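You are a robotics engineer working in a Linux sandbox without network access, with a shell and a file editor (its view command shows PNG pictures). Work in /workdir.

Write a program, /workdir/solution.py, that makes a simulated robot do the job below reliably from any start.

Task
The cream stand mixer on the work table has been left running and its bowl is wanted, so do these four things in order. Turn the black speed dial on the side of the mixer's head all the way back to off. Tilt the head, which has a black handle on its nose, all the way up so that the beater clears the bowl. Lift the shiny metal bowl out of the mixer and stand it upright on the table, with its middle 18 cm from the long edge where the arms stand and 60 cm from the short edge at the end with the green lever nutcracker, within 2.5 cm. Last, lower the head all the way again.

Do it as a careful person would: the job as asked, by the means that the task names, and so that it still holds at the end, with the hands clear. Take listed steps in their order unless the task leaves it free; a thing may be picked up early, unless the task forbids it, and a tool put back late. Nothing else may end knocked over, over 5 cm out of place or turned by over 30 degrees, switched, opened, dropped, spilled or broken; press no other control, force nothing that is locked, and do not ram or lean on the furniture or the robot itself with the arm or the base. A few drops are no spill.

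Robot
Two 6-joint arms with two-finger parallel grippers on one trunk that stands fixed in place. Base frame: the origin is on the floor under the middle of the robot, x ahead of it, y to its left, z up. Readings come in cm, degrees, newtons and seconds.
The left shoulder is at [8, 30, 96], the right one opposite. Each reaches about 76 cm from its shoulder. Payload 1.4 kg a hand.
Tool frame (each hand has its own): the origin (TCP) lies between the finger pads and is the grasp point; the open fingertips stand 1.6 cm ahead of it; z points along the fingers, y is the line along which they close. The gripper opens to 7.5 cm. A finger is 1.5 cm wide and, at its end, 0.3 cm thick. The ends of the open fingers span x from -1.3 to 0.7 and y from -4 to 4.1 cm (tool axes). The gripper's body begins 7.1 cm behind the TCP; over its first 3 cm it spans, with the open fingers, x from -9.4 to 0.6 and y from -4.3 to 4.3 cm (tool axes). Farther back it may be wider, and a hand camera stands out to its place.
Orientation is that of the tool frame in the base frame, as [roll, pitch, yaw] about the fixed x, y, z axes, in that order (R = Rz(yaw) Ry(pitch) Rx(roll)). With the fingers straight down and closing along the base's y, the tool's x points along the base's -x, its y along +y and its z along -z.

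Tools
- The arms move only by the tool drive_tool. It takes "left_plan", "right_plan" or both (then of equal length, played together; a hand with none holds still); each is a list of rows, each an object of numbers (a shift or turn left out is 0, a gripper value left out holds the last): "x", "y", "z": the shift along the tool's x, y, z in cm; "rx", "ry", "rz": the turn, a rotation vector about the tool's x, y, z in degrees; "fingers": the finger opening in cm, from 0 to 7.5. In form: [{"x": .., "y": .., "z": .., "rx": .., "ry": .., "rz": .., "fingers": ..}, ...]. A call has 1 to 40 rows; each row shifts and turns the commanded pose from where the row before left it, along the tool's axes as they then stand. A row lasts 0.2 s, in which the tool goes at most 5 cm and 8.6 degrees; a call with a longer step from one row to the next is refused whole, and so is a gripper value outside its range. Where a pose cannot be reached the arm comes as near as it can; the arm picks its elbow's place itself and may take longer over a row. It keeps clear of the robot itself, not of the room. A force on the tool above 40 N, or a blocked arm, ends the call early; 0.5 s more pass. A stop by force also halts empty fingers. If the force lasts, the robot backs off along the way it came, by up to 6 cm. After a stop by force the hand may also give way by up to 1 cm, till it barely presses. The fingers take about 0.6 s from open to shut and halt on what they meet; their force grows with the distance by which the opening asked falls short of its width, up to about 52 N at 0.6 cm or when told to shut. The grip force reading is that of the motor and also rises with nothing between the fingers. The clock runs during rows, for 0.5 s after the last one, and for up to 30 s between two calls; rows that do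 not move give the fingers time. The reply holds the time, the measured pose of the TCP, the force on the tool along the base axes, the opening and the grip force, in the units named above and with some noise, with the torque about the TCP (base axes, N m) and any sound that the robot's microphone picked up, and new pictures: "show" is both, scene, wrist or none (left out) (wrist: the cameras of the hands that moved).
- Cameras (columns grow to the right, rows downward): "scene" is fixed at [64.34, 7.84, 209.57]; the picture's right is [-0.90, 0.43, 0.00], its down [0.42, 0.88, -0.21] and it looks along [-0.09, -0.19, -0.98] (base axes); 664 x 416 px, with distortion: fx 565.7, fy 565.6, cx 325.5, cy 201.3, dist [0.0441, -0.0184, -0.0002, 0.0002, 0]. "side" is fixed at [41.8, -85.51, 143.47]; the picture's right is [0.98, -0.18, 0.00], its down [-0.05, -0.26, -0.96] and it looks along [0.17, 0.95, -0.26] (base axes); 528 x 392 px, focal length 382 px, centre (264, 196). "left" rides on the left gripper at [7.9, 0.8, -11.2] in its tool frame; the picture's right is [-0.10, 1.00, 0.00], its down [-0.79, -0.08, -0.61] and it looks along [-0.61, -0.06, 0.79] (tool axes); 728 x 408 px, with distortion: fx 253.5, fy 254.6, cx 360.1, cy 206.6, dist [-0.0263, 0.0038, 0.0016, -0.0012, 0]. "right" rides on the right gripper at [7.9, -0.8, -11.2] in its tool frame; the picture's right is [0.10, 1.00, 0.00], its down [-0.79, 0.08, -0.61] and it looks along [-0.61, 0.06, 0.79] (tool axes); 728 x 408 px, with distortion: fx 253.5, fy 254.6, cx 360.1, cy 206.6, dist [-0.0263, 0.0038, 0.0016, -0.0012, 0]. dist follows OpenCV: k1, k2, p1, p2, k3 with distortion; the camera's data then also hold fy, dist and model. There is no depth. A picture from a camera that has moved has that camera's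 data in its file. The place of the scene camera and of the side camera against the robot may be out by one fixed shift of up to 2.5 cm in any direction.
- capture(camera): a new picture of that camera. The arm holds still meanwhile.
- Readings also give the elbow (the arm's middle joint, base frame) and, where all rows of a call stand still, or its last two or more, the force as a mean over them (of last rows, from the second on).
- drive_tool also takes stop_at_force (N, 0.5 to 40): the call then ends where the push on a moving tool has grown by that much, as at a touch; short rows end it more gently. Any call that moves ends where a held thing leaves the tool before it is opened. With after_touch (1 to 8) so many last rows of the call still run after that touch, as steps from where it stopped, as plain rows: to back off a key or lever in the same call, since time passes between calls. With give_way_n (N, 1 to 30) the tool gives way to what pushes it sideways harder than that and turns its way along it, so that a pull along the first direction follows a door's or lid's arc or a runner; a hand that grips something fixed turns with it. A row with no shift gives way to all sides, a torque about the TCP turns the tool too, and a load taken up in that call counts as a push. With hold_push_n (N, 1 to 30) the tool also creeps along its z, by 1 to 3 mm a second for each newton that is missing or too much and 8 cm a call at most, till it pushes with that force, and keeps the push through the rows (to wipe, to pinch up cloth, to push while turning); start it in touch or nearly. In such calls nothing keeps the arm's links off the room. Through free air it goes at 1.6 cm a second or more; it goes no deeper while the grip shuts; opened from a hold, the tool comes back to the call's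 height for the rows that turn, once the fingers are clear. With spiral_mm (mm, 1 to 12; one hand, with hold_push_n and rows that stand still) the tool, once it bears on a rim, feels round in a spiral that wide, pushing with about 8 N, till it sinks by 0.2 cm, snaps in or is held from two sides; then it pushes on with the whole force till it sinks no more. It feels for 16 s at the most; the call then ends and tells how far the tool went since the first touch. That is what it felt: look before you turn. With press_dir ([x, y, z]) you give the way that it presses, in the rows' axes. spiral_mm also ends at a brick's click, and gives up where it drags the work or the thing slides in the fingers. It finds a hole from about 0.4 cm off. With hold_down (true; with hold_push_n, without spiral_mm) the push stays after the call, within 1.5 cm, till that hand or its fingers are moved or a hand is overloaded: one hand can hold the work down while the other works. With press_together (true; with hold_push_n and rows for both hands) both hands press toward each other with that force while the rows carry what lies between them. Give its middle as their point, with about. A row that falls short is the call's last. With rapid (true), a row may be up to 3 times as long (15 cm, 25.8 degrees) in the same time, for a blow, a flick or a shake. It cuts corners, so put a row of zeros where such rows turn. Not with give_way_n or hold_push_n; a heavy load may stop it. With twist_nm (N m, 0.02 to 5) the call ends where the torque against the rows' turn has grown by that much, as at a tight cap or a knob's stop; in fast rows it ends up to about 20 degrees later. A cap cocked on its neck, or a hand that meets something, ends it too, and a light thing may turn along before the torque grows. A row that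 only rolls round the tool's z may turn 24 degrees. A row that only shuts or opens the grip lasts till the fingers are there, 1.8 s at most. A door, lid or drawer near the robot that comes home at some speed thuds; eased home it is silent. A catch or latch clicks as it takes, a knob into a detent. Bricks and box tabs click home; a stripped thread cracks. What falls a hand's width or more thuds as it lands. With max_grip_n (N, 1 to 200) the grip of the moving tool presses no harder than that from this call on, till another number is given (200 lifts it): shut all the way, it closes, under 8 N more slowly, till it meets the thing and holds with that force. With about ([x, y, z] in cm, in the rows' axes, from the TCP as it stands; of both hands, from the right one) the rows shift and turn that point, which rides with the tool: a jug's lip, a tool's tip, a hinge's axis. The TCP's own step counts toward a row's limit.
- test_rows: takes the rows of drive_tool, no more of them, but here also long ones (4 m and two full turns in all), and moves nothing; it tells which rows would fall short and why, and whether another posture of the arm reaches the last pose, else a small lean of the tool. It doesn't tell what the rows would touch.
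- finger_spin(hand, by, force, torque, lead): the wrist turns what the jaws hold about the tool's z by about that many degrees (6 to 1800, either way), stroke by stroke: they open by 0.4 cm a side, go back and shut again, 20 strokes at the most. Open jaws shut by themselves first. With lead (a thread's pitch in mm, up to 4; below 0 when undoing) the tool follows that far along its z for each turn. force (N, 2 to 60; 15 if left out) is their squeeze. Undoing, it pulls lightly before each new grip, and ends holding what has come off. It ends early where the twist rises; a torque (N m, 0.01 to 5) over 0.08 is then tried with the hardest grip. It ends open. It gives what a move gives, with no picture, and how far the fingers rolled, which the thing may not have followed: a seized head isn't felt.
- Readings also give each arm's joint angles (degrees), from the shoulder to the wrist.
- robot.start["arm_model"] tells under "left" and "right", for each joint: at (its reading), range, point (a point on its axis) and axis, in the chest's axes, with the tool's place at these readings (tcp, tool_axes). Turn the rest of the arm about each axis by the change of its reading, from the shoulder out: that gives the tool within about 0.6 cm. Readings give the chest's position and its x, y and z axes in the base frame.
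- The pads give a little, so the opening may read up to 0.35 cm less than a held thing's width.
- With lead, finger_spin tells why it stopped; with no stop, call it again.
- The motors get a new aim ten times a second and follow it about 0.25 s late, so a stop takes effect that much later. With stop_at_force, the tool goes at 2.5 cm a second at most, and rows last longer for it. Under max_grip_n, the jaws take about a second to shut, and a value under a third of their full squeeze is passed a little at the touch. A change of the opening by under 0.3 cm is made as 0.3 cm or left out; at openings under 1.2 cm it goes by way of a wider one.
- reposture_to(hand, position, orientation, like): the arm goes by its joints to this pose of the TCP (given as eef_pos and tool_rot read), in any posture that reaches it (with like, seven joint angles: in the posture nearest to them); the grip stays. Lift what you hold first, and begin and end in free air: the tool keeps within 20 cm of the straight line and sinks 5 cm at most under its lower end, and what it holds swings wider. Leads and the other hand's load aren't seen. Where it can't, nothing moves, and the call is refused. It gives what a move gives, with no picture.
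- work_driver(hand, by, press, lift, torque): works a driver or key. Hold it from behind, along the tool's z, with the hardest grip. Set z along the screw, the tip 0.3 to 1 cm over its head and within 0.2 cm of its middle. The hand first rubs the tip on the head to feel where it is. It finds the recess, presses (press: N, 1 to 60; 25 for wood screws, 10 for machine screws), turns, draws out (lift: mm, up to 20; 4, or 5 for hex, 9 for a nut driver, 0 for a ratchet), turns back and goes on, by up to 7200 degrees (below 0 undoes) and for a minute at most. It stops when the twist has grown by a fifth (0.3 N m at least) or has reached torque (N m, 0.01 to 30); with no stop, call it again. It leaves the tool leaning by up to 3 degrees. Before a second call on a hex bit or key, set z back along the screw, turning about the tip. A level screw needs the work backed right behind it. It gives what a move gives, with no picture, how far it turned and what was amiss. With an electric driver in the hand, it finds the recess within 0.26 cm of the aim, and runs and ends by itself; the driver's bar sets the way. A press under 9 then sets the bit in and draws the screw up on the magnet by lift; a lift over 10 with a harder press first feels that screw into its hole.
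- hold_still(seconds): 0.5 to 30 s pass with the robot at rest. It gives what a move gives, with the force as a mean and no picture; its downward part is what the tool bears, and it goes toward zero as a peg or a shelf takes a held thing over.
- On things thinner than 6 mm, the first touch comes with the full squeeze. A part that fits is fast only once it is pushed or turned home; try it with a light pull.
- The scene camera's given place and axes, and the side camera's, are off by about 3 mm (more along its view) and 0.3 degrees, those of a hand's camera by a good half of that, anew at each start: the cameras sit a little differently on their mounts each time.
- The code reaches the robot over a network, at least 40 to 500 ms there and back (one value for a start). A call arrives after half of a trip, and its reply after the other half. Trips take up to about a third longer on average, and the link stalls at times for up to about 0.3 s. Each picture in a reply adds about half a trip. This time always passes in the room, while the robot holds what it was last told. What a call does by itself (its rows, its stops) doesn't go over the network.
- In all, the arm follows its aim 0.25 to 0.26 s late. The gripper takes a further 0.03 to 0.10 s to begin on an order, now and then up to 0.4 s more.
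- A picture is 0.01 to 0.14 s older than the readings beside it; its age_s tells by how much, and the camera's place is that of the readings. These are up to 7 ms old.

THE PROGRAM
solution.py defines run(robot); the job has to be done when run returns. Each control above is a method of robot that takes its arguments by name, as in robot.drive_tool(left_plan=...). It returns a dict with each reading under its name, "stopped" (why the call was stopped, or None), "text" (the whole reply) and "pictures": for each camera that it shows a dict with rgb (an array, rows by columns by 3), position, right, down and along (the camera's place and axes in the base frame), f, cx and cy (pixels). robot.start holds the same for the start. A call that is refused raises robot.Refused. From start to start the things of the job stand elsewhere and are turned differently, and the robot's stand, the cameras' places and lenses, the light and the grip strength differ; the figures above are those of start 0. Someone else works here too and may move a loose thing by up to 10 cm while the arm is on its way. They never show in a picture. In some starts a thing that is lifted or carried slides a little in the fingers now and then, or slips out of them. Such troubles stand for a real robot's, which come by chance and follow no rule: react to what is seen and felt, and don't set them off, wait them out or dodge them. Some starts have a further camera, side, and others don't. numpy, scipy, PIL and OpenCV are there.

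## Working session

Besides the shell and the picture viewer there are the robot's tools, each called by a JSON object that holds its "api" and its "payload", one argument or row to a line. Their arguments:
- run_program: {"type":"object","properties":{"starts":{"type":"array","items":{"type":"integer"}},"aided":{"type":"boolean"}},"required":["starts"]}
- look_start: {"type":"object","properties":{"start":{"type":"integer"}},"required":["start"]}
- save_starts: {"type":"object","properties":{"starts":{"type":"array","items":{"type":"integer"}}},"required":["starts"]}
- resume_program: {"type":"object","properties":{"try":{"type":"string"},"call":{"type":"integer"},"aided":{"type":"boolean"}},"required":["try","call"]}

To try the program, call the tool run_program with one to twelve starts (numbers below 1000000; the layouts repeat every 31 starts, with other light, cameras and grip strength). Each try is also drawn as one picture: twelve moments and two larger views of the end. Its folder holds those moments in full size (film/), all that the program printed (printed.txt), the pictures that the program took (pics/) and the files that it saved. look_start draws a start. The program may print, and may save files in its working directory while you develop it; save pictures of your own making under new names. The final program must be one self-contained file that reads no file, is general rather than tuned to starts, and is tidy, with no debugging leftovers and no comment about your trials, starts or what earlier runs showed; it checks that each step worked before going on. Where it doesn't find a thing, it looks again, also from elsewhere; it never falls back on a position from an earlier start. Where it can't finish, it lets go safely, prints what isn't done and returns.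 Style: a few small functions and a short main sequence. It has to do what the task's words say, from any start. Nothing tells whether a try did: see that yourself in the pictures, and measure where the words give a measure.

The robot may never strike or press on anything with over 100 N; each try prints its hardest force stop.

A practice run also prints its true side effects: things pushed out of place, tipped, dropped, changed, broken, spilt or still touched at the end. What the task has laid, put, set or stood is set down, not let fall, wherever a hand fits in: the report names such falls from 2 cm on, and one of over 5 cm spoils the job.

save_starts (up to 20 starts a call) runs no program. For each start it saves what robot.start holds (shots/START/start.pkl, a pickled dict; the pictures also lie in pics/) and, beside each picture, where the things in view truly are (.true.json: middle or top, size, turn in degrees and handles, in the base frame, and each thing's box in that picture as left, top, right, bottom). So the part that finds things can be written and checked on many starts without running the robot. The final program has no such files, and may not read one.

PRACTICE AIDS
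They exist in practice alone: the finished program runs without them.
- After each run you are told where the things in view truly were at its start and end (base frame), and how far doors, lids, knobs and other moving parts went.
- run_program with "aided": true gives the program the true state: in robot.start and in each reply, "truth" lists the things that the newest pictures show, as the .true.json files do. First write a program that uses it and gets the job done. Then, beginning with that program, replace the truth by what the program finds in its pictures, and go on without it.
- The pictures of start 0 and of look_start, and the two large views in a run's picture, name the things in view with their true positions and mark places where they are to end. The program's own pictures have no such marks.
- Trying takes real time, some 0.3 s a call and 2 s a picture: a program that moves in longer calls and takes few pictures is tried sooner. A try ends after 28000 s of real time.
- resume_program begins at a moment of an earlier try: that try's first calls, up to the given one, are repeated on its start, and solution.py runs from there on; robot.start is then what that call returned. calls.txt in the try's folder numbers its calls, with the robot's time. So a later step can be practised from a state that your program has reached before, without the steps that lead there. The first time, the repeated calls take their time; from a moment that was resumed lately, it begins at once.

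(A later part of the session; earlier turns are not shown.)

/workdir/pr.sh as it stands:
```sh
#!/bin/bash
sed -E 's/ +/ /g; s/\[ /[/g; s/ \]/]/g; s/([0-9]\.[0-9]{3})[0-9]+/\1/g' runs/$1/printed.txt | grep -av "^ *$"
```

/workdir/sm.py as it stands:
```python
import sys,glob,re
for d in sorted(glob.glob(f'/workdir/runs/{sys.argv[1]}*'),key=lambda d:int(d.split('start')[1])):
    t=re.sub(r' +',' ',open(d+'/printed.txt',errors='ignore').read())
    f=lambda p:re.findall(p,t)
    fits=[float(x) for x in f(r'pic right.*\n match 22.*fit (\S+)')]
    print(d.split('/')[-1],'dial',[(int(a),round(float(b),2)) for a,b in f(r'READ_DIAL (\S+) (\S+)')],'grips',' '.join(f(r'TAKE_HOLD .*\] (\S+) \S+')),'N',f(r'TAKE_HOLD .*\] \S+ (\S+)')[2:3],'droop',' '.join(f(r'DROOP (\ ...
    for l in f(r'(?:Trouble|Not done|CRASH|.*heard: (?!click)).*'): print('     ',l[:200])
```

{"api": "run_program", "payload": {
  "starts": [4,6,7,9,11,12,14,15,16,17,19,20],
  "aided": true
}}

```text
start 4: the program ran to its end; ended at 329 s after 163 calls; force stops 1, the hardest at 40 N; side effects: none; picture: runs/015_start4/film.png
truly, at the start (base frame, cm): stand mixer speed dial middle [69.9, -30.1, 108.8], turned to 60.0 degrees (shut 0.0, open 120.0); stand mixer head middle [69.8, -19.6, 108.6], turned to -0.0 degrees (shut 0.0, open 50.0); mixer bowl middle [62.8, -15.2, 91.6], turned -135.0 degrees; stand mixer beater middle [64.1, -14.0, 93.1], turned to 2952.6 degrees (shut 0.0, open 180.0); stand mixer middle [69.0, -18.9, 91.2], turned -135.0 degrees; daisy head middle [80.5, 20.6, 80.7], turned -50.0 degrees; daisy head middle [84.0, 27.1, 80.7], turned -90.0 degrees
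truly, at the end (base frame, cm): stand mixer speed dial middle [69.8, -30.0, 108.8], turned to 0.0 degrees (shut 0.0, open 120.0); stand mixer head middle [69.8, -19.6, 108.6], turned to -0.0 degrees (shut 0.0, open 50.0); mixer bowl middle [63.9, 18.5, 87.5], turned -133.0 degrees; stand mixer beater middle [64.1, -13.9, 93.1], turned to 18973.2 degrees (shut 0.0, open 180.0); stand mixer middle [69.0, -18.9, 91.2], turned -135.0 degrees
truly, parts that move: stand mixer speed dial turns from 0 (shut) to 120 (open) degrees: 60 at the start, -0 to 60.1 on the way, 0 at the end; stand mixer head turns from 0 (shut) to 50 (open) degrees: -0 at the start, -0 to 50 on the way, -0 at the end; stand mixer beater turns from 0 (shut) to 180 (open) degrees: 2952.6 at the start, 2952.6 to 18973.2 on the way, 18973.2 at the end; typewriter Z key slides from 0 (shut) to 12 (open) mm: -0 at the start, -0 to -0 on the way, -0 at the end; typewriter A key slides from 0 (shut) to 12 (open) mm: -0 at the start, -0 to -0 on the way, -0 at the end; typewriter X key slides from 0 (shut) to 12 (open) mm: -0 at the start, -0 to -0 on the way, -0 at the end; typewriter S key slides from 0 (shut) to 12 (open) mm: -0 at the start, -0 to -0 on the way, -0 at the end; typewriter Q key slides from 0 (shut) to 12 (open) mm: -0 at the start, -0 to -0 on the way, -0 at the end

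start 6: the program ran to its end; ended at 243 s after 114 calls; force stops 0; side effects: none; picture: runs/015_start6/film.png
truly, at the start (base frame, cm): stand mixer speed dial middle [69.9, -34.4, 108.8], turned to 60.0 degrees (shut 0.0, open 120.0); stand mixer head middle [69.8, -23.9, 108.6], turned to -0.0 degrees (shut 0.0, open 50.0); mixer bowl middle [62.8, -19.5, 91.6], turned -135.0 degrees; work table top [90.0, -40.0, 80.0], turned -90.0 degrees; stand mixer beater middle [64.1, -18.3, 93.1], turned to 2952.6 degrees (shut 0.0, open 180.0); stand mixer middle [69.0, -23.2, 91.2], turned -135.0 degrees; daisy head middle [80.5, 16.3, 80.7], turned -50.0 degrees
truly, at the end (base frame, cm): stand mixer speed dial middle [69.9, -34.4, 108.8], turned to 0.0 degrees (shut 0.0, open 120.0); stand mixer head middle [69.8, -23.9, 108.6], turned to -0.0 degrees (shut 0.0, open 50.0); mixer bowl middle [64.6, 14.8, 87.5], turned -135.0 degrees; work table top [90.0, -40.0, 80.0], turned -90.0 degrees; stand mixer beater middle [64.1, -18.3, 93.1], turned to 20917.2 degrees (shut 0.0, open 180.0); stand mixer middle [69.0, -23.2, 91.2], turned -135.0 degrees
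truly, parts that move: stand mixer speed dial turns from 0 (shut) to 120 (open) degrees: 60 at the start, -0 to 60 on the way, 0 at the end; stand mixer head turns from 0 (shut) to 50 (open) degrees: -0 at the start, -0 to 50 on the way, -0 at the end; stand mixer beater turns from 0 (shut) to 180 (open) degrees: 2952.6 at the start, 2952.6 to 20917.2 on the way, 20917.2 at the end; typewriter Z key slides from 0 (shut) to 12 (open) mm: -0 at the start, -0 to -0 on the way, -0 at the end; typewriter A key slides from 0 (shut) to 12 (open) mm: -0 at the start, -0 to -0 on the way, -0 at the end; typewriter X key slides from 0 (shut) to 12 (open) mm: -0 at the start, -0 to -0 on the way, -0 at the end; typewriter S key slides from 0 (shut) to 12 (open) mm: -0 at the start, -0 to -0 on the way, -0 at the end; typewriter C key slides from 0 (shut) to 12 (open) mm: -0 at the start, -0 to -0 on the way, -0 at the end

start 7: the program ran to its end; ended at 272 s after 131 calls; force stops 0; side effects: none; picture: runs/015_start7/film.png
truly, at the start (base frame, cm): stand mixer speed dial middle [69.9, -19.1, 108.8], turned to 60.0 degrees (shut 0.0, open 120.0); stand mixer head middle [69.8, -8.6, 108.6], turned to -0.0 degrees (shut 0.0, open 50.0); mixer bowl middle [62.8, -4.2, 91.6], turned -135.0 degrees; work table top [90.0, -35.0, 80.0], turned -90.0 degrees; stand mixer beater middle [64.1, -3.0, 93.1], turned to 2952.6 degrees (shut 0.0, open 180.0); stand mixer middle [69.0, -7.9, 91.2], turned -135.0 degrees; daisy head middle [80.5, 31.6, 80.7], turned -50.0 degrees; daisy head middle [82.0, 18.6, 80.7], turned 30.0 degrees
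truly, at the end (base frame, cm): stand mixer speed dial middle [69.9, -19.1, 108.8], turned to 0.0 degrees (shut 0.0, open 120.0); stand mixer head middle [69.8, -8.6, 108.6], turned to -0.0 degrees (shut 0.0, open 50.0); mixer bowl middle [65.0, 18.5, 87.5], turned -130.0 degrees; work table top [90.0, -35.0, 80.0], turned -90.0 degrees; stand mixer beater middle [64.1, -2.9, 93.1], turned to 19585.2 degrees (shut 0.0, open 180.0); stand mixer middle [69.0, -7.9, 91.2], turned -135.0 degrees
truly, parts that move: stand mixer speed dial turns from 0 (shut) to 120 (open) degrees: 60 at the start, -0 to 60 on the way, 0 at the end; stand mixer head turns from 0 (shut) to 50 (open) degrees: -0 at the start, -0 to 50 on the way, -0 at the end; stand mixer beater turns from 0 (shut) to 180 (open) degrees: 2952.6 at the start, 2952.6 to 19585.2 on the way, 19585.2 at the end; typewriter Z key slides from 0 (shut) to 12 (open) mm: -0 at the start, -0 to -0 on the way, -0 at the end; typewriter A key slides from 0 (shut) to 12 (open) mm: -0 at the start, -0 to -0 on the way, -0 at the end; typewriter Q key slides from 0 (shut) to 12 (open) mm: -0 at the start, -0 to -0 on the way, -0 at the end; flower press crank turns from 0 (shut) to 1800 (open) degrees: 0 at the start, 0 to 0 on the way, 0 at the end

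start 9: the program ran to its end; ended at 256 s after 114 calls; force stops 0; side effects: none; picture: runs/015_start9/film.png
truly, at the start (base frame, cm): stand mixer speed dial middle [69.9, -20.6, 108.8], turned to 60.0 degrees (shut 0.0, open 120.0); stand mixer head middle [69.8, -10.1, 108.6], turned to -0.0 degrees (shut 0.0, open 50.0); mixer bowl middle [62.8, -5.7, 91.6], turned -135.0 degrees; work table top [90.0, -35.0, 80.0], turned -90.0 degrees; stand mixer beater middle [64.1, -4.5, 93.1], turned to 2952.6 degrees (shut 0.0, open 180.0); stand mixer middle [69.0, -9.4, 91.2], turned -135.0 degrees; daisy head middle [80.5, 30.1, 80.7], turned -50.0 degrees; daisy head middle [82.0, 17.1, 80.7], turned 30.0 degrees
truly, at the end (base frame, cm): stand mixer speed dial middle [69.9, -20.6, 108.8], turned to 0.0 degrees (shut 0.0, open 120.0); stand mixer head middle [69.8, -10.1, 108.6], turned to -0.0 degrees (shut 0.0, open 50.0); mixer bowl middle [65.0, 18.8, 87.5], turned -135.0 degrees; work table top [90.0, -35.0, 80.0], turned -90.0 degrees; stand mixer beater middle [64.1, -4.5, 93.1], turned to 22767.6 degrees (shut 0.0, open 180.0); stand mixer middle [69.0, -9.4, 91.2], turned -135.0 degrees
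truly, parts that move: stand mixer speed dial turns from 0 (shut) to 120 (open) degrees: 60 at the start, -0 to 60.1 on the way, 0 at the end; stand mixer head turns from 0 (shut) to 50 (open) degrees: -0 at the start, -0 to 50 on the way, -0 at the end; stand mixer beater turns from 0 (shut) to 180 (open) degrees: 2952.6 at the start, 2952.6 to 22767.6 on the way, 22767.6 at the end; typewriter Z key slides from 0 (shut) to 12 (open) mm: -0 at the start, -0 to -0 on the way, -0 at the end; typewriter A key slides from 0 (shut) to 12 (open) mm: -0 at the start, -0 to -0 on the way, -0 at the end; typewriter X key slides from 0 (shut) to 12 (open) mm: -0 at the start, -0 to -0 on the way, -0 at the end; typewriter Q key slides from 0 (shut) to 12 (open) mm: -0 at the start, -0 to -0 on the way, -0 at the end; typewriter S key slides from 0 (shut) to 12 (open) mm: -0 at the start, -0 to -0 on the way, -0 at the end

start 11: the program ran to its end; ended at 355 s after 163 calls; force stops 1, the hardest at 43 N; side effects: none; picture: runs/015_start11/film.png
truly, at the start (base frame, cm): stand mixer speed dial middle [69.9, -20.5, 108.8], turned to 60.0 degrees (shut 0.0, open 120.0); stand mixer head middle [69.8, -10.0, 108.6], turned to -0.0 degrees (shut 0.0, open 50.0); mixer bowl middle [62.8, -5.6, 91.6], turned -135.0 degrees; work table top [90.0, -35.0, 80.0], turned -90.0 degrees; stand mixer beater middle [64.1, -4.4, 93.1], turned to 2952.6 degrees (shut 0.0, open 180.0); stand mixer middle [69.0, -9.3, 91.2], turned -135.0 degrees; daisy head middle [80.5, 30.2, 80.7], turned -50.0 degrees; daisy head middle [82.0, 17.2, 80.7], turned 30.0 degrees
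truly, at the end (base frame, cm): stand mixer speed dial middle [69.1, -19.1, 108.8], turned to 0.0 degrees (shut 0.0, open 120.0); stand mixer head middle [70.0, -8.7, 108.6], turned to -0.0 degrees (shut 0.0, open 50.0); mixer bowl middle [64.2, 19.0, 87.5], turned -135.0 degrees; work table top [90.0, -35.0, 80.0], turned -90.0 degrees; stand mixer beater middle [64.8, -2.5, 93.1], turned to 20808.6 degrees (shut 0.0, open 180.0); stand mixer middle [69.3, -7.9, 91.2], turned -140.0 degrees
truly, parts that move: stand mixer speed dial turns from 0 (shut) to 120 (open) degrees: 60 at the start, -0 to 60 on the way, 0 at the end; stand mixer head turns from 0 (shut) to 50 (open) degrees: -0 at the start, -0 to 50 on the way, -0 at the end; stand mixer beater turns from 0 (shut) to 180 (open) degrees: 2952.6 at the start, 2952.6 to 20809.2 on the way, 20808.6 at the end; typewriter Z key slides from 0 (shut) to 12 (open) mm: -0 at the start, -0 to -0 on the way, -0 at the end; typewriter A key slides from 0 (shut) to 12 (open) mm: -0 at the start, -0 to -0 on the way, -0 at the end; typewriter Q key slides from 0 (shut) to 12 (open) mm: -0 at the start, -0 to -0 on the way, -0 at the end; typewriter X key slides from 0 (shut) to 12 (open) mm: -0 at the start, -0 to -0 on the way, -0 at the end; typewriter 1 key slides from 0 (shut) to 12 (open) mm: -0 at the start, -0 to -0 on the way, -0 at the end

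start 12: the program ran to its end; ended at 265 s after 115 calls; force stops 0; side effects: none; picture: runs/015_start12/film.png
truly, at the start (base frame, cm): stand mixer speed dial middle [69.9, -35.1, 108.8], turned to 60.0 degrees (shut 0.0, open 120.0); stand mixer head middle [69.8, -24.6, 108.6], turned to -0.0 degrees (shut 0.0, open 50.0); mixer bowl middle [62.8, -20.2, 91.6], turned -135.0 degrees; work table top [90.0, -35.0, 80.0], turned -90.0 degrees; stand mixer beater middle [64.1, -19.0, 93.1], turned to 2952.6 degrees (shut 0.0, open 180.0); stand mixer middle [69.0, -23.9, 91.2], turned -135.0 degrees; daisy head middle [80.5, 15.6, 80.7], turned -50.0 degrees
truly, at the end (base frame, cm): stand mixer speed dial middle [69.9, -35.1, 108.8], turned to 0.0 degrees (shut 0.0, open 120.0); stand mixer head middle [69.8, -24.6, 108.6], turned to -0.0 degrees (shut 0.0, open 50.0); mixer bowl middle [65.3, 20.4, 87.5], turned -136.0 degrees; work table top [90.0, -35.0, 80.0], turned -90.0 degrees; stand mixer beater middle [64.1, -19.0, 93.1], turned to 22033.2 degrees (shut 0.0, open 180.0); stand mixer middle [69.0, -23.9, 91.2], turned -135.0 degrees
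truly, parts that move: stand mixer speed dial turns from 0 (shut) to 120 (open) degrees: 60 at the start, -0 to 60.1 on the way, 0 at the end; stand mixer head turns from 0 (shut) to 50 (open) degrees: -0 at the start, -0 to 50 on the way, -0 at the end; stand mixer beater turns from 0 (shut) to 180 (open) degrees: 2952.6 at the start, 2952.6 to 22033.2 on the way, 22033.2 at the end; typewriter Z key slides from 0 (shut) to 12 (open) mm: -0 at the start, -0 to -0 on the way, -0 at the end; typewriter X key slides from 0 (shut) to 12 (open) mm: -0 at the start, -0 to -0 on the way, -0 at the end; typewriter A key slides from 0 (shut) to 12 (open) mm: -0 at the start, -0 to -0 on the way, -0 at the end; typewriter C key slides from 0 (shut) to 12 (open) mm: -0 at the start, -0 to -0 on the way, -0 at the end; typewriter S key slides from 0 (shut) to 12 (open) mm: -0 at the start, -0 to -0 on the way, -0 at the end

start 14: the program ran to its end; ended at 220 s after 111 calls; force stops 0; side effects: none; picture: runs/015_start14/film.png
truly, at the start (base frame, cm): stand mixer speed dial middle [69.9, -22.5, 108.8], turned to 60.0 degrees (shut 0.0, open 120.0); stand mixer head middle [69.8, -12.0, 108.6], turned to -0.0 degrees (shut 0.0, open 50.0); mixer bowl middle [62.8, -7.6, 91.6], turned -135.0 degrees; work table top [90.0, -35.0, 80.0], turned -90.0 degrees; stand mixer beater middle [64.1, -6.4, 93.1], turned to 2952.6 degrees (shut 0.0, open 180.0); stand mixer middle [69.0, -11.3, 91.2], turned -135.0 degrees; daisy head middle [80.5, 28.2, 80.7], turned -50.0 degrees
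truly, at the end (base frame, cm): stand mixer speed dial middle [69.9, -22.5, 108.8], turned to 0.0 degrees (shut 0.0, open 120.0); stand mixer head middle [69.8, -12.0, 108.6], turned to -0.0 degrees (shut 0.0, open 50.0); mixer bowl middle [64.6, 19.2, 87.5], turned -135.0 degrees; work table top [90.0, -35.0, 80.0], turned -90.0 degrees; stand mixer beater middle [64.1, -6.3, 93.1], turned to 19995.6 degrees (shut 0.0, open 180.0); stand mixer middle [69.0, -11.3, 91.2], turned -135.0 degrees
truly, parts that move: stand mixer speed dial turns from 0 (shut) to 120 (open) degrees: 60 at the start, -0 to 60 on the way, 0 at the end; stand mixer head turns from 0 (shut) to 50 (open) degrees: -0 at the start, -0 to 50 on the way, -0 at the end; stand mixer beater turns from 0 (shut) to 180 (open) degrees: 2952.6 at the start, 2952.6 to 19995.6 on the way, 19995.6 at the end; typewriter Z key slides from 0 (shut) to 12 (open) mm: -0 at the start, -0 to -0 on the way, -0 at the end; typewriter A key slides from 0 (shut) to 12 (open) mm: -0 at the start, -0 to -0 on the way, -0 at the end; typewriter X key slides from 0 (shut) to 12 (open) mm: -0 at the start, -0 to -0 on the way, -0 at the end; typewriter Q key slides from 0 (shut) to 12 (open) mm: -0 at the start, -0 to -0 on the way, -0 at the end; typewriter S key slides from 0 (shut) to 12 (open) mm: -0 at the start, -0 to -0 on the way, -0 at the end

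start 15: the program ran to its end; ended at 302 s after 134 calls; force stops 0; side effects: none; picture: runs/015_start15/film.png
truly, at the start (base frame, cm): stand mixer speed dial middle [69.9, -23.0, 108.8], turned to 60.0 degrees (shut 0.0, open 120.0); stand mixer head middle [69.8, -12.5, 108.6], turned to -0.0 degrees (shut 0.0, open 50.0); mixer bowl middle [62.8, -8.1, 91.6], turned -135.0 degrees; work table top [90.0, -35.0, 80.0], turned -90.0 degrees; stand mixer beater middle [64.1, -6.9, 93.1], turned to 2967.0 degrees (shut 0.0, open 180.0); stand mixer middle [69.0, -11.8, 91.2], turned -135.0 degrees; daisy head middle [80.5, 27.7, 80.7], turned -50.0 degrees
truly, at the end (base frame, cm): stand mixer speed dial middle [69.9, -23.0, 108.8], turned to 0.0 degrees (shut 0.0, open 120.0); stand mixer head middle [69.8, -12.5, 108.6], turned to -0.0 degrees (shut 0.0, open 50.0); mixer bowl middle [64.2, 18.8, 87.5], turned -135.0 degrees; work table top [90.0, -35.0, 80.0], turned -90.0 degrees; stand mixer beater middle [64.0, -6.9, 93.1], turned to 21594.0 degrees (shut 0.0, open 180.0); stand mixer middle [69.0, -11.8, 91.2], turned -135.0 degrees
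truly, parts that move: stand mixer speed dial turns from 0 (shut) to 120 (open) degrees: 60 at the start, -0 to 60.2 on the way, 0 at the end; stand mixer head turns from 0 (shut) to 50 (open) degrees: -0 at the start, -0 to 50 on the way, -0 at the end; stand mixer beater turns from 0 (shut) to 180 (open) degrees: 2967 at the start, 2967 to 21594 on the way, 21594 at the end; typewriter Z key slides from 0 (shut) to 12 (open) mm: -0 at the start, -0 to -0 on the way, -0 at the end; typewriter A key slides from 0 (shut) to 12 (open) mm: -0 at the start, -0 to -0 on the way, -0 at the end; typewriter X key slides from 0 (shut) to 12 (open) mm: -0 at the start, -0 to -0 on the way, -0 at the end; typewriter Q key slides from 0 (shut) to 12 (open) mm: -0 at the start, -0 to -0 on the way, -0 at the end; typewriter S key slides from 0 (shut) to 12 (open) mm: -0 at the start, -0 to -0 on the way, -0 at the end

start 16: the program ran to its end; ended at 231 s after 111 calls; force stops 0; side effects: none; picture: runs/015_start16/film.png
truly, at the start (base frame, cm): stand mixer speed dial middle [69.9, -19.2, 108.8], turned to 60.0 degrees (shut 0.0, open 120.0); stand mixer head middle [69.8, -8.7, 108.6], turned to -0.0 degrees (shut 0.0, open 50.0); mixer bowl middle [62.8, -4.3, 91.6], turned -135.0 degrees; work table top [90.0, -35.0, 80.0], turned -90.0 degrees; stand mixer beater middle [64.1, -3.1, 93.1], turned to 2949.0 degrees (shut 0.0, open 180.0); stand mixer middle [69.0, -8.0, 91.2], turned -135.0 degrees; daisy head middle [80.5, 31.5, 80.7], turned -50.0 degrees; daisy head middle [82.0, 18.5, 80.7], turned 30.0 degrees
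truly, at the end (base frame, cm): stand mixer speed dial middle [69.9, -19.2, 108.8], turned to 0.0 degrees (shut 0.0, open 120.0); stand mixer head middle [69.8, -8.7, 108.6], turned to -0.0 degrees (shut 0.0, open 50.0); mixer bowl middle [64.4, 19.0, 87.5], turned -135.0 degrees; work table top [90.0, -35.0, 80.0], turned -90.0 degrees; stand mixer beater middle [64.1, -3.0, 93.1], turned to 20701.2 degrees (shut 0.0, open 180.0); stand mixer middle [69.0, -8.0, 91.2], turned -135.0 degrees
truly, parts that move: stand mixer speed dial turns from 0 (shut) to 120 (open) degrees: 60 at the start, -0 to 60.1 on the way, 0 at the end; stand mixer head turns from 0 (shut) to 50 (open) degrees: -0 at the start, -0 to 50 on the way, -0 at the end; stand mixer beater turns from 0 (shut) to 180 (open) degrees: 2949 at the start, 2949 to 20701.2 on the way, 20701.2 at the end; typewriter Z key slides from 0 (shut) to 12 (open) mm: -0 at the start, -0 to -0 on the way, -0 at the end; typewriter A key slides from 0 (shut) to 12 (open) mm: -0 at the start, -0 to -0 on the way, -0 at the end; typewriter Q key slides from 0 (shut) to 12 (open) mm: -0 at the start, -0 to -0 on the way, -0 at the end; typewriter X key slides from 0 (shut) to 12 (open) mm: -0 at the start, -0 to -0 on the way, -0 at the end; typewriter 1 key slides from 0 (shut) to 12 (open) mm: -0 at the start, -0 to -0 on the way, -0 at the end

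start 17: the program ran to its end; ended at 285 s after 134 calls; force stops 0; side effects: none; picture: runs/015_start17/film.png
truly, at the start (base frame, cm): stand mixer speed dial middle [69.9, -24.8, 108.8], turned to 60.0 degrees (shut 0.0, open 120.0); stand mixer head middle [69.8, -14.3, 108.6], turned to -0.0 degrees (shut 0.0, open 50.0); mixer bowl middle [62.8, -9.9, 91.6], turned -135.0 degrees; work table top [90.0, -30.0, 80.0], turned -90.0 degrees; stand mixer beater middle [64.1, -8.7, 93.1], turned to 2967.0 degrees (shut 0.0, open 180.0); stand mixer middle [69.0, -13.6, 91.2], turned -135.0 degrees; daisy head middle [80.5, 25.9, 80.7], turned -50.0 degrees
truly, at the end (base frame, cm): stand mixer speed dial middle [69.9, -24.8, 108.8], turned to 0.0 degrees (shut 0.0, open 120.0); stand mixer head middle [69.8, -14.3, 108.6], turned to -0.0 degrees (shut 0.0, open 50.0); mixer bowl middle [63.5, 24.2, 87.5], turned -135.0 degrees; work table top [90.0, -30.0, 80.0], turned -90.0 degrees; stand mixer beater middle [64.1, -8.7, 93.1], turned to 20535.6 degrees (shut 0.0, open 180.0); stand mixer middle [69.0, -13.6, 91.2], turned -135.0 degrees
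truly, parts that move: stand mixer speed dial turns from 0 (shut) to 120 (open) degrees: 60 at the start, -0 to 60 on the way, 0 at the end; stand mixer head turns from 0 (shut) to 50 (open) degrees: -0 at the start, -0 to 50 on the way, -0 at the end; stand mixer beater turns from 0 (shut) to 180 (open) degrees: 2967 at the start, 2967 to 20535.6 on the way, 20535.6 at the end; typewriter Z key slides from 0 (shut) to 12 (open) mm: -0 at the start, -0 to -0 on the way, -0 at the end; typewriter X key slides from 0 (shut) to 12 (open) mm: -0 at the start, -0 to -0 on the way, -0 at the end; typewriter A key slides from 0 (shut) to 12 (open) mm: -0 at the start, -0 to -0 on the way, -0 at the end; typewriter S key slides from 0 (shut) to 12 (open) mm: -0 at the start, -0 to -0 on the way, -0 at the end; typewriter C key slides from 0 (shut) to 12 (open) mm: -0 at the start, -0 to -0 on the way, -0 at the end

start 19: the program ran to its end; ended at 296 s after 140 calls; force stops 0; side effects: none; picture: runs/015_start19/film.png
truly, at the start (base frame, cm): stand mixer speed dial middle [69.9, -33.9, 108.8], turned to 60.0 degrees (shut 0.0, open 120.0); stand mixer head middle [69.8, -23.4, 108.6], turned to -0.0 degrees (shut 0.0, open 50.0); mixer bowl middle [62.8, -19.0, 91.6], turned -135.0 degrees; work table top [90.0, -35.0, 80.0], turned -90.0 degrees; stand mixer beater middle [64.1, -17.8, 93.1], turned to 2952.6 degrees (shut 0.0, open 180.0); stand mixer middle [69.0, -22.7, 91.2], turned -135.0 degrees; daisy head middle [80.5, 16.8, 80.7], turned -50.0 degrees
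truly, at the end (base frame, cm): stand mixer speed dial middle [69.9, -33.9, 108.8], turned to 0.0 degrees (shut 0.0, open 120.0); stand mixer head middle [69.8, -23.4, 108.6], turned to -0.0 degrees (shut 0.0, open 50.0); mixer bowl middle [64.5, 20.0, 87.5], turned -134.0 degrees; work table top [90.0, -35.0, 80.0], turned -90.0 degrees; stand mixer beater middle [64.1, -17.8, 93.1], turned to 21342.0 degrees (shut 0.0, open 180.0); stand mixer middle [69.0, -22.7, 91.2], turned -135.0 degrees
truly, parts that move: stand mixer speed dial turns from 0 (shut) to 120 (open) degrees: 60 at the start, -0 to 60 on the way, 0 at the end; stand mixer head turns from 0 (shut) to 50 (open) degrees: -0 at the start, -0 to 50 on the way, -0 at the end; stand mixer beater turns from 0 (shut) to 180 (open) degrees: 2952.6 at the start, 2952.6 to 21342 on the way, 21342 at the end; typewriter Z key slides from 0 (shut) to 12 (open) mm: -0 at the start, -0 to -0 on the way, -0 at the end; typewriter X key slides from 0 (shut) to 12 (open) mm: -0 at the start, -0 to -0 on the way, -0 at the end; typewriter A key slides from 0 (shut) to 12 (open) mm: -0 at the start, -0 to -0 on the way, -0 at the end; typewriter S key slides from 0 (shut) to 12 (open) mm: -0 at the start, -0 to -0 on the way, -0 at the end; typewriter C key slides from 0 (shut) to 12 (open) mm: -0 at the start, -0 to -0 on the way, -0 at the end

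start 20: the program ran to its end; ended at 233 s after 111 calls; force stops 0; side effects: none; picture: runs/015_start20/film.png
truly, at the start (base frame, cm): stand mixer speed dial middle [69.9, -25.7, 108.8], turned to 60.0 degrees (shut 0.0, open 120.0); stand mixer head middle [69.8, -15.2, 108.6], turned to -0.0 degrees (shut 0.0, open 50.0); mixer bowl middle [62.8, -10.8, 91.6], turned -135.0 degrees; work table top [90.0, -40.0, 80.0], turned -90.0 degrees; stand mixer beater middle [64.1, -9.6, 93.1], turned to 2952.6 degrees (shut 0.0, open 180.0); stand mixer middle [69.0, -14.5, 91.2], turned -135.0 degrees; daisy head middle [80.5, 25.0, 80.7], turned -50.0 degrees
truly, at the end (base frame, cm): stand mixer speed dial middle [69.9, -25.7, 108.8], turned to 0.0 degrees (shut 0.0, open 120.0); stand mixer head middle [69.8, -15.2, 108.6], turned to -0.0 degrees (shut 0.0, open 50.0); mixer bowl middle [64.8, 13.8, 87.5], turned -136.0 degrees; work table top [90.0, -40.0, 80.0], turned -90.0 degrees; stand mixer beater middle [64.0, -9.5, 93.1], turned to 21162.0 degrees (shut 0.0, open 180.0); stand mixer middle [69.0, -14.5, 91.2], turned -135.0 degrees
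truly, parts that move: stand mixer speed dial turns from 0 (shut) to 120 (open) degrees: 60 at the start, -0 to 60.1 on the way, 0 at the end; stand mixer head turns from 0 (shut) to 50 (open) degrees: -0 at the start, -0 to 50 on the way, -0 at the end; stand mixer beater turns from 0 (shut) to 180 (open) degrees: 2952.6 at the start, 2952.6 to 21162 on the way, 21162 at the end; typewriter Z key slides from 0 (shut) to 12 (open) mm: -0 at the start, -0 to -0 on the way, -0 at the end; typewriter A key slides from 0 (shut) to 12 (open) mm: -0 at the start, -0 to -0 on the way, -0 at the end; typewriter X key slides from 0 (shut) to 12 (open) mm: -0 at the start, -0 to -0 on the way, -0 at the end; typewriter Q key slides from 0 (shut) to 12 (open) mm: -0 at the start, -0 to -0 on the way, -0 at the end; typewriter S key slides from 0 (shut) to 12 (open) mm: -0 at the start, -0 to -0 on the way, -0 at the end
```

```bash
cd /workdir && python3 sm.py 015
```

```text
015_start4 dial [(55, 0.87), (-1, 0.83)] grips 3.16 1.62 0.78 1.66 0.81 0.75 N ['56.0'] droop 0.6 0.4 1.4 -1.1 3.6 3.9 -2.8 -2.2 tilt 0.0 50.0 50.0 49.8 0.0 0.0 minfit 0.102 bowlfit 0.223 0.029 0.265 0.208 0.213 0.203 0.232 top ['50.0'] | head -0.0; bowl [ 23.2 -24.6 -0. ] yaw 2.0 tilt 0 ERR 1.9 0.2
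      Trouble: the bowl is not at its place
      Trouble: the right arm was stopped: stopped in row 22 (right hand): the force on the tool passed its limit at 40 N (the readings are from after the stop); the commanded pose is now the measured one
015_start6 dial [(55, 0.88), (2, 0.77)] grips 3.17 1.72 0.81 1.77 N ['54.1'] droop 1.0 6.4 1.8 1.1 tilt 0.1 50.0 49.8 49.9 0.0 0.0 minfit 0.252 bowlfit 0.21 0.207 top ['50.0'] | head -0.0; bowl [ 23.1 -25.6 -0. ] yaw 0.0 tilt 0 ERR 0.4 1.4
015_start7 dial [(55, 0.86), (1, 0.86)] grips 3.17 1.66 0.78 0.77 1.73 N ['60.0'] droop 0.4 0.8 0.7 1.2 0.3 -1.3 tilt 0.0 50.0 50.0 50.0 0.0 0.0 minfit 0.159 bowlfit 0.219 0.221 0.233 0.23 top ['50.0'] | head -0.0; bowl [ 14.7 -17.6 -0. ] yaw 5.0 tilt 0 ERR 1.5 1.1
      Trouble: the bowl is not at its place
015_start9 dial [(56, 0.83), (3, 0.79)] grips 3.18 1.68 0.77 1.71 N ['58.5'] droop 0.3 -1.5 0.8 1.2 tilt 0.0 50.0 50.0 50.0 0.0 0.0 minfit 0.243 bowlfit 0.185 0.186 top ['50.0'] | head -0.0; bowl [ 15.8 -18.9 -0. ] yaw 0.0 tilt 0 ERR 1.2 1.3
015_start11 dial [(56, 0.84), (0, 0.79)] grips 3.17 1.76 0.78 0.75 1.74 0.73 N ['53.2'] droop 0.7 0.8 1.2 1.4 -0.7 -0.5 4.4 5.0 tilt 0.0 50.0 50.0 50.0 0.0 0.0 minfit 0.172 bowlfit 0.232 0.231 0.212 0.041 0.246 0.238 0.216 top ['50.0'] | head -0.0; bowl [ 15.7 -18.5 -0. ] yaw 0.0 tilt 0 ERR 1.3 0.5
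      Trouble: the bowl is not at its place
      Trouble: the right arm was stopped: stopped in row 19 (right hand): the force on the tool passed its limit at 43 N (the readings are from after the stop); the commanded pose is now the measured one
015_start12 dial [(55, 0.88), (2, 0.79)] grips 3.17 1.68 0.78 1.72 N ['58.0'] droop 0.5 -0.9 1.4 0.6 tilt 0.0 50.0 50.0 50.0 0.0 0.0 minfit 0.235 bowlfit 0.277 0.281 top ['50.0'] | head -0.0; bowl [ 27.1 -30.5 -0. ] yaw -1.0 tilt 0 ERR 0.5 2.3
015_start14 dial [(56, 0.85), (4, 0.79)] grips 3.16 1.63 0.78 1.68 N ['56.9'] droop 0.8 1.0 -1.8 1.0 tilt 0.0 50.0 50.0 50.0 0.0 0.0 minfit 0.258 bowlfit 0.202 0.206 top ['50.0'] | head -0.0; bowl [ 17.7 -20.2 -0. ] yaw 0.0 tilt 0 ERR 0.9 1.0
015_start15 dial [(58, 0.83), (1, 0.77)] grips 3.17 1.63 0.77 0.77 1.66 N ['57.5'] droop 0.9 0.6 0.9 0.7 1.7 1.0 tilt 0.0 50.0 50.0 50.0 0.0 0.0 minfit 0.187 bowlfit 0.195 0.201 0.176 0.176 top ['50.0'] | head -0.0; bowl [ 18.2 -19.9 -0. ] yaw 0.0 tilt 0 ERR 1.4 0.5
      Trouble: the bowl is not at its place
015_start16 dial [(59, 0.85), (-1, 0.83)] grips 3.16 1.68 0.78 1.73 N ['57.1'] droop 0.6 0.8 -1.2 0.9 tilt 0.0 50.0 50.0 50.0 0.0 0.0 minfit 0.237 bowlfit 0.21 0.218 top ['50.0'] | head -0.0; bowl [ 15.4 -17.6 -0. ] yaw 0.0 tilt 0 ERR 1.2 0.7
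015_start17 dial [(56, 0.87), (0, 0.79)] grips 3.17 1.62 0.8 0.78 1.57 N ['52.2'] droop 0.5 3.6 4.0 4.0 -2.5 -2.8 tilt 0.0 50.0 50.0 50.0 0.0 0.0 minfit 0.171 bowlfit 0.255 0.252 0.237 0.234 top ['50.0'] | head -0.0; bowl [ 23.7 -24.6 -0. ] yaw 0.0 tilt 0 ERR 1.7 0.5
      Trouble: the bowl is not at its place
015_start19 dial [(55, 0.78), (2, 0.73)] grips 3.16 1.76 0.76 0.78 1.72 N ['49.7'] droop -0.1 -0.4 1.4 -1.4 -17.4 -4.7 tilt 0.0 50.0 49.9 49.7 0.0 0.0 minfit 0.185 bowlfit 0.208 0.196 0.215 0.225 top ['50.0'] | head -0.0; bowl [ 26.6 -28.8 -0. ] yaw 1.0 tilt 0 ERR 0.5 1.5
      Trouble: the bowl is not at its place
015_start20 dial [(55, 0.83), (1, 0.78)] grips 3.16 1.62 0.78 1.65 N ['51.8'] droop -0.1 0.6 0.9 0.9 tilt 0.0 50.0 50.0 50.0 0.0 0.0 minfit 0.227 bowlfit 0.199 0.199 top ['50.0'] | head -0.0; bowl [ 16. -18.8 -0. ] yaw -1.0 tilt 0 ERR 1.2 1.1
```

```bash
cd /workdir && ./pr.sh 015_start11 | grep -a -B9 -A6 "passed its limit" | head -20 | cut -c1-150; for s in 4 6 7 9 11 12 14 15 16 17 19 20; do echo "== $s" $(./pr.sh 015_start$s | grep -ao "goal.*\|GOAL.*"); ./pr.sh 015_start$s | grep -a -B3 "WATCH_BOWL" | grep -a "pic left\|WATCH" | sed -E 's/.*pic left head [-0-9.]*;?//; s/WATCH_BOWL//; s/tilt 0//' | paste - - | uniq | tail -n +2 | cut -c1-120; done
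```

```text
 match 15 [64.5 -3.8 80.8] d [-0.1 0.1 0.] [0. 0. 0.1] fit 0.437
 match 15 [64.5 -3.8 80.8] d [-0.1 0. 0.] [0. 0. 0.1] fit 0.437
 [133] pic left head -0.0; bowl [15. -26. -0.] yaw -1.0 tilt 0
 match 7 [68.3 19.8 78.6] d [3.5 -0.8 -0.1] [-0. 0.1 -2.] fit 0.041
 match 7 [64.7 22.2 82.9] d [-0.2 1.7 0.1] [0. -0. 0.1] fit 0.024
 [134] pic left head -0.0; bowl [15. -26. -0.] yaw -1.0 tilt 0
 match 7 [71.3 25.2 78.8] d [6.5 4.5 0.] [0. -0. 1.1] fit 0.246
 match 7 [61.9 31.4 83.3] d [-3. 10.9 0.5] [0.5 -0.8 23.3] fit 0.154
WATCH_BOWL [15.1 -26.2 -0.] -0.3 miss [1.3 7.8 0.]
 [135] r 296 at [54.7 6.3 99.8] err [-0.1 -1.8 3.1] [0 -3 -3] F [0 0 1] w 5.54 q [36 30 90 -12 87 -5] stopped in row 19 (right hand): the force on the
Trouble: the right arm was stopped: stopped in row 19 (right hand): the force on the tool passed its limit at 43 N (the readings are from after the st
 [136] pic scene head -0.0; bowl [14.3 -26.1 -0.] yaw -1.0 tilt 0
 match 15 [65.2 -2. 80.8] d [0.7 1.8 0.] [0. 0. -5.1] fit 0.412
 match 15 [65.2 -2. 80.8] d [0.7 1.8 0.] [-0. -0. -5.1] fit 0.412
 [137] pic left head -0.0; bowl [14.3 -26.1 -0.] yaw -1.0 tilt 0
 match 7 [71.1 25.3 78.8] d [-0.2 0.1 0.] [0. -0. 0.7] fit 0.238
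 match 7 [66.4 27.4 83.] d [-5. 2.4 0.2] [-0.3 0.5 -13.4] fit 0.082
== 4 GOAL [23.16 -24.03 0.] goal [23.55 -24.68 0.]
 bowl [23.9 -25.2 -0.] yaw 1.0 	 [23.3 -24.6 0.] 0.0 miss [0. 0. 0.]
 bowl [24. -32.1 -0.] yaw 0.0 	 [24.6 -32.2 -0.] 3.4 miss [-1.4 7.4 0.]
 bowl [19.8 -24.5 -0.] yaw 1.0 	 [20.6 -24.6 -0.] 4.5 miss [2.6 -0.3 0.]
 bowl [19.8 -24.5 -0.] yaw 1.0 	 [20.6 -24.6 -0.] 4.4 miss [2.6 -0.3 0.]
 bowl [19.7 -24.5 -0.] yaw 1.0 	 [20.7 -24.5 -0.] 4.6 miss [2.6 -0.3 0.]
 bowl [23.2 -24.6 -0.] yaw 2.0 	 [23.2 -24.8 0.] 4.6 miss [0. 0. 0.]
== 6 goal [22.91 -24.18 0.] GOAL [22.45 -23.92 -0.]
 bowl [23.1 -25.5 -0.] yaw 0.0 	 [22.6 -24.7 0.] 0.0 miss [0. 0. -0.]
 bowl [23.1 -25.6 -0.] yaw 0.0 	 [22.5 -24.7 0.] -0.0 miss [0. 0. -0.]
== 7 goal [15.63 -16.9 0.] GOAL [15.06 -16.63 -0.]
 bowl [15.5 -18. -0.] yaw 0.0 	 [16.4 -18. -0.] 2.8 miss [-1.1 0.6 -0.]
 bowl [15.5 -18. -0.] yaw 0.0 	 [16.3 -18.1 -0.] 2.7 miss [-1.1 0.6 -0.]
 bowl [14.7 -17.6 -0.] yaw 5.0 	 [15.2 -17.4 0.] 2.7 miss [0. 0. -0.]
 bowl [14.7 -17.6 -0.] yaw 5.0 	 [15.1 -17.4 0.] 2.7 miss [0. 0. -0.]
== 9 goal [16.69 -17.96 0.] GOAL [16.34 -17.87 -0.]
 bowl [15.8 -18.9 -0.] yaw 0.0 	 [16.5 -18.6 0.] 0.0 miss [0. 0. -0.]
 bowl [15.8 -18.9 -0.] yaw 0.0 	 [16.3 -18.6 0.] -0.3 miss [0. 0. -0.]
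== 11 goal [16.62 -17.89 0.] GOAL [16.35 -17.61 -0.]
 bowl [15.9 -19.3 -0.] yaw -1.0 	 [16. -19.4 -0.] -1.3 miss [0.4 1. 0.]
 bowl [15.9 -19.3 -0.] yaw -1.0 	 [16. -19.4 -0.] -1.2 miss [0.4 1. 0.]
 bowl [15.9 -19. -0.] yaw -1.0 	 [16.5 -18.4 -0.] -1.2 miss [0. 0. -0.]
 bowl [15. -26. -0.] yaw -1.0 	 [15.1 -26.2 -0.] -0.3 miss [1.3 7.8 0.]
 bowl [14.3 -26.1 -0.] yaw -1.0 	 [16.4 -23.1 -0.] 4.8 miss [0.6 7.9 0.]
 bowl [15.7 -18.5 -0.] yaw 0.0 	 [17. -15.2 -0.] 4.8 miss [0. -0. -0.]
== 12 goal [26.94 -28.21 0.] GOAL [27.15 -29.07 -0.]
 bowl [27.1 -30.5 -0.] yaw -1.0 	 [27.2 -30. 0.] 0.0 miss [0. 0. -0.]
 bowl [27.1 -30.5 -0.] yaw -1.0 	 [27.1 -29.9 0.] 0.0 miss [0. 0. -0.]
== 14 goal [18.03 -19.3 0.] GOAL [17.66 -19.11 -0.]
 bowl [17.7 -20.2 -0.] yaw 0.0 	 [17.6 -20. 0.] 0.0 miss [0. 0. -0.]
 bowl [17.7 -20.2 -0.] yaw 0.0 	 [17.7 -19.9 0.] 0.2 miss [-0. 0. -0.]
== 15 goal [18.38 -19.66 0.] GOAL [17.84 -19.47 -0.]
 bowl [17. -20.4 -0.] yaw 0.0 	 [16.6 -20.4 0.] -2.2 miss [1.3 0.2 -0.]
 bowl [17. -20.4 -0.] yaw 0.0 	 [16.6 -20.5 0.] -2.2 miss [1.3 0.2 -0.]
 bowl [18.1 -20. -0.] yaw 0.0 	 [17.9 -20.3 0.] -2.2 miss [0. 0. -0.]
 bowl [18.2 -19.9 -0.] yaw 0.0 	 [17.8 -20.3 0.] -2.4 miss [0. 0. -0.]
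== 16 goal [15.7 -16.97 0.] GOAL [15.12 -16.57 0.]
 bowl [15.4 -17.6 -0.] yaw 0.0 	 [15.1 -17.4 0.] 0.0 miss [0. 0. 0.]
== 17 goal [23.19 -24.47 0.] GOAL [22.71 -24.23 -0.]
 bowl [22.5 -26.7 -0.] yaw 0.0 	 [22.8 -26.7 0.] 1.3 miss [0.2 1.8 -0.]
 bowl [23.7 -24.6 -0.] yaw 0.0 	 [23. -24.8 0.] 1.3 miss [0. 0. -0.]
 bowl [23.7 -24.6 -0.] yaw 0.0 	 [22.9 -24.8 0.] 1.3 miss [-0. 0. -0.]
== 19 goal [26.09 -27.37 0.] GOAL [25.89 -27.31 0.]
 bowl [25.1 -28.1 -0.] yaw 1.0 	 [24.6 -28.3 0.] -2.6 miss [1.3 0.1 -0.]
 bowl [25.1 -28.1 -0.] yaw 1.0 	 [24.7 -28.1 0.] -2.4 miss [1.3 0.1 -0.]
 bowl [26.6 -28.8 -0.] yaw 1.0 	 [26.1 -28. 0.] -2.4 miss [0. 0. -0.]
 bowl [26.6 -28.8 -0.] yaw 1.0 	 [25.9 -28.1 0.] -2.5 miss [0. 0. -0.]
== 20 goal [16.76 -18.03 0.] GOAL [16.43 -17.79 0.]
 bowl [16. -18.8 -0.] yaw -1.0 	 [16.4 -18.6 0.] 0.0 miss [0. 0. 0.]
 bowl [16. -18.8 -0.] yaw -1.0 	 [16.4 -18.7 0.] -0.1 miss [0. 0. 0.]
```

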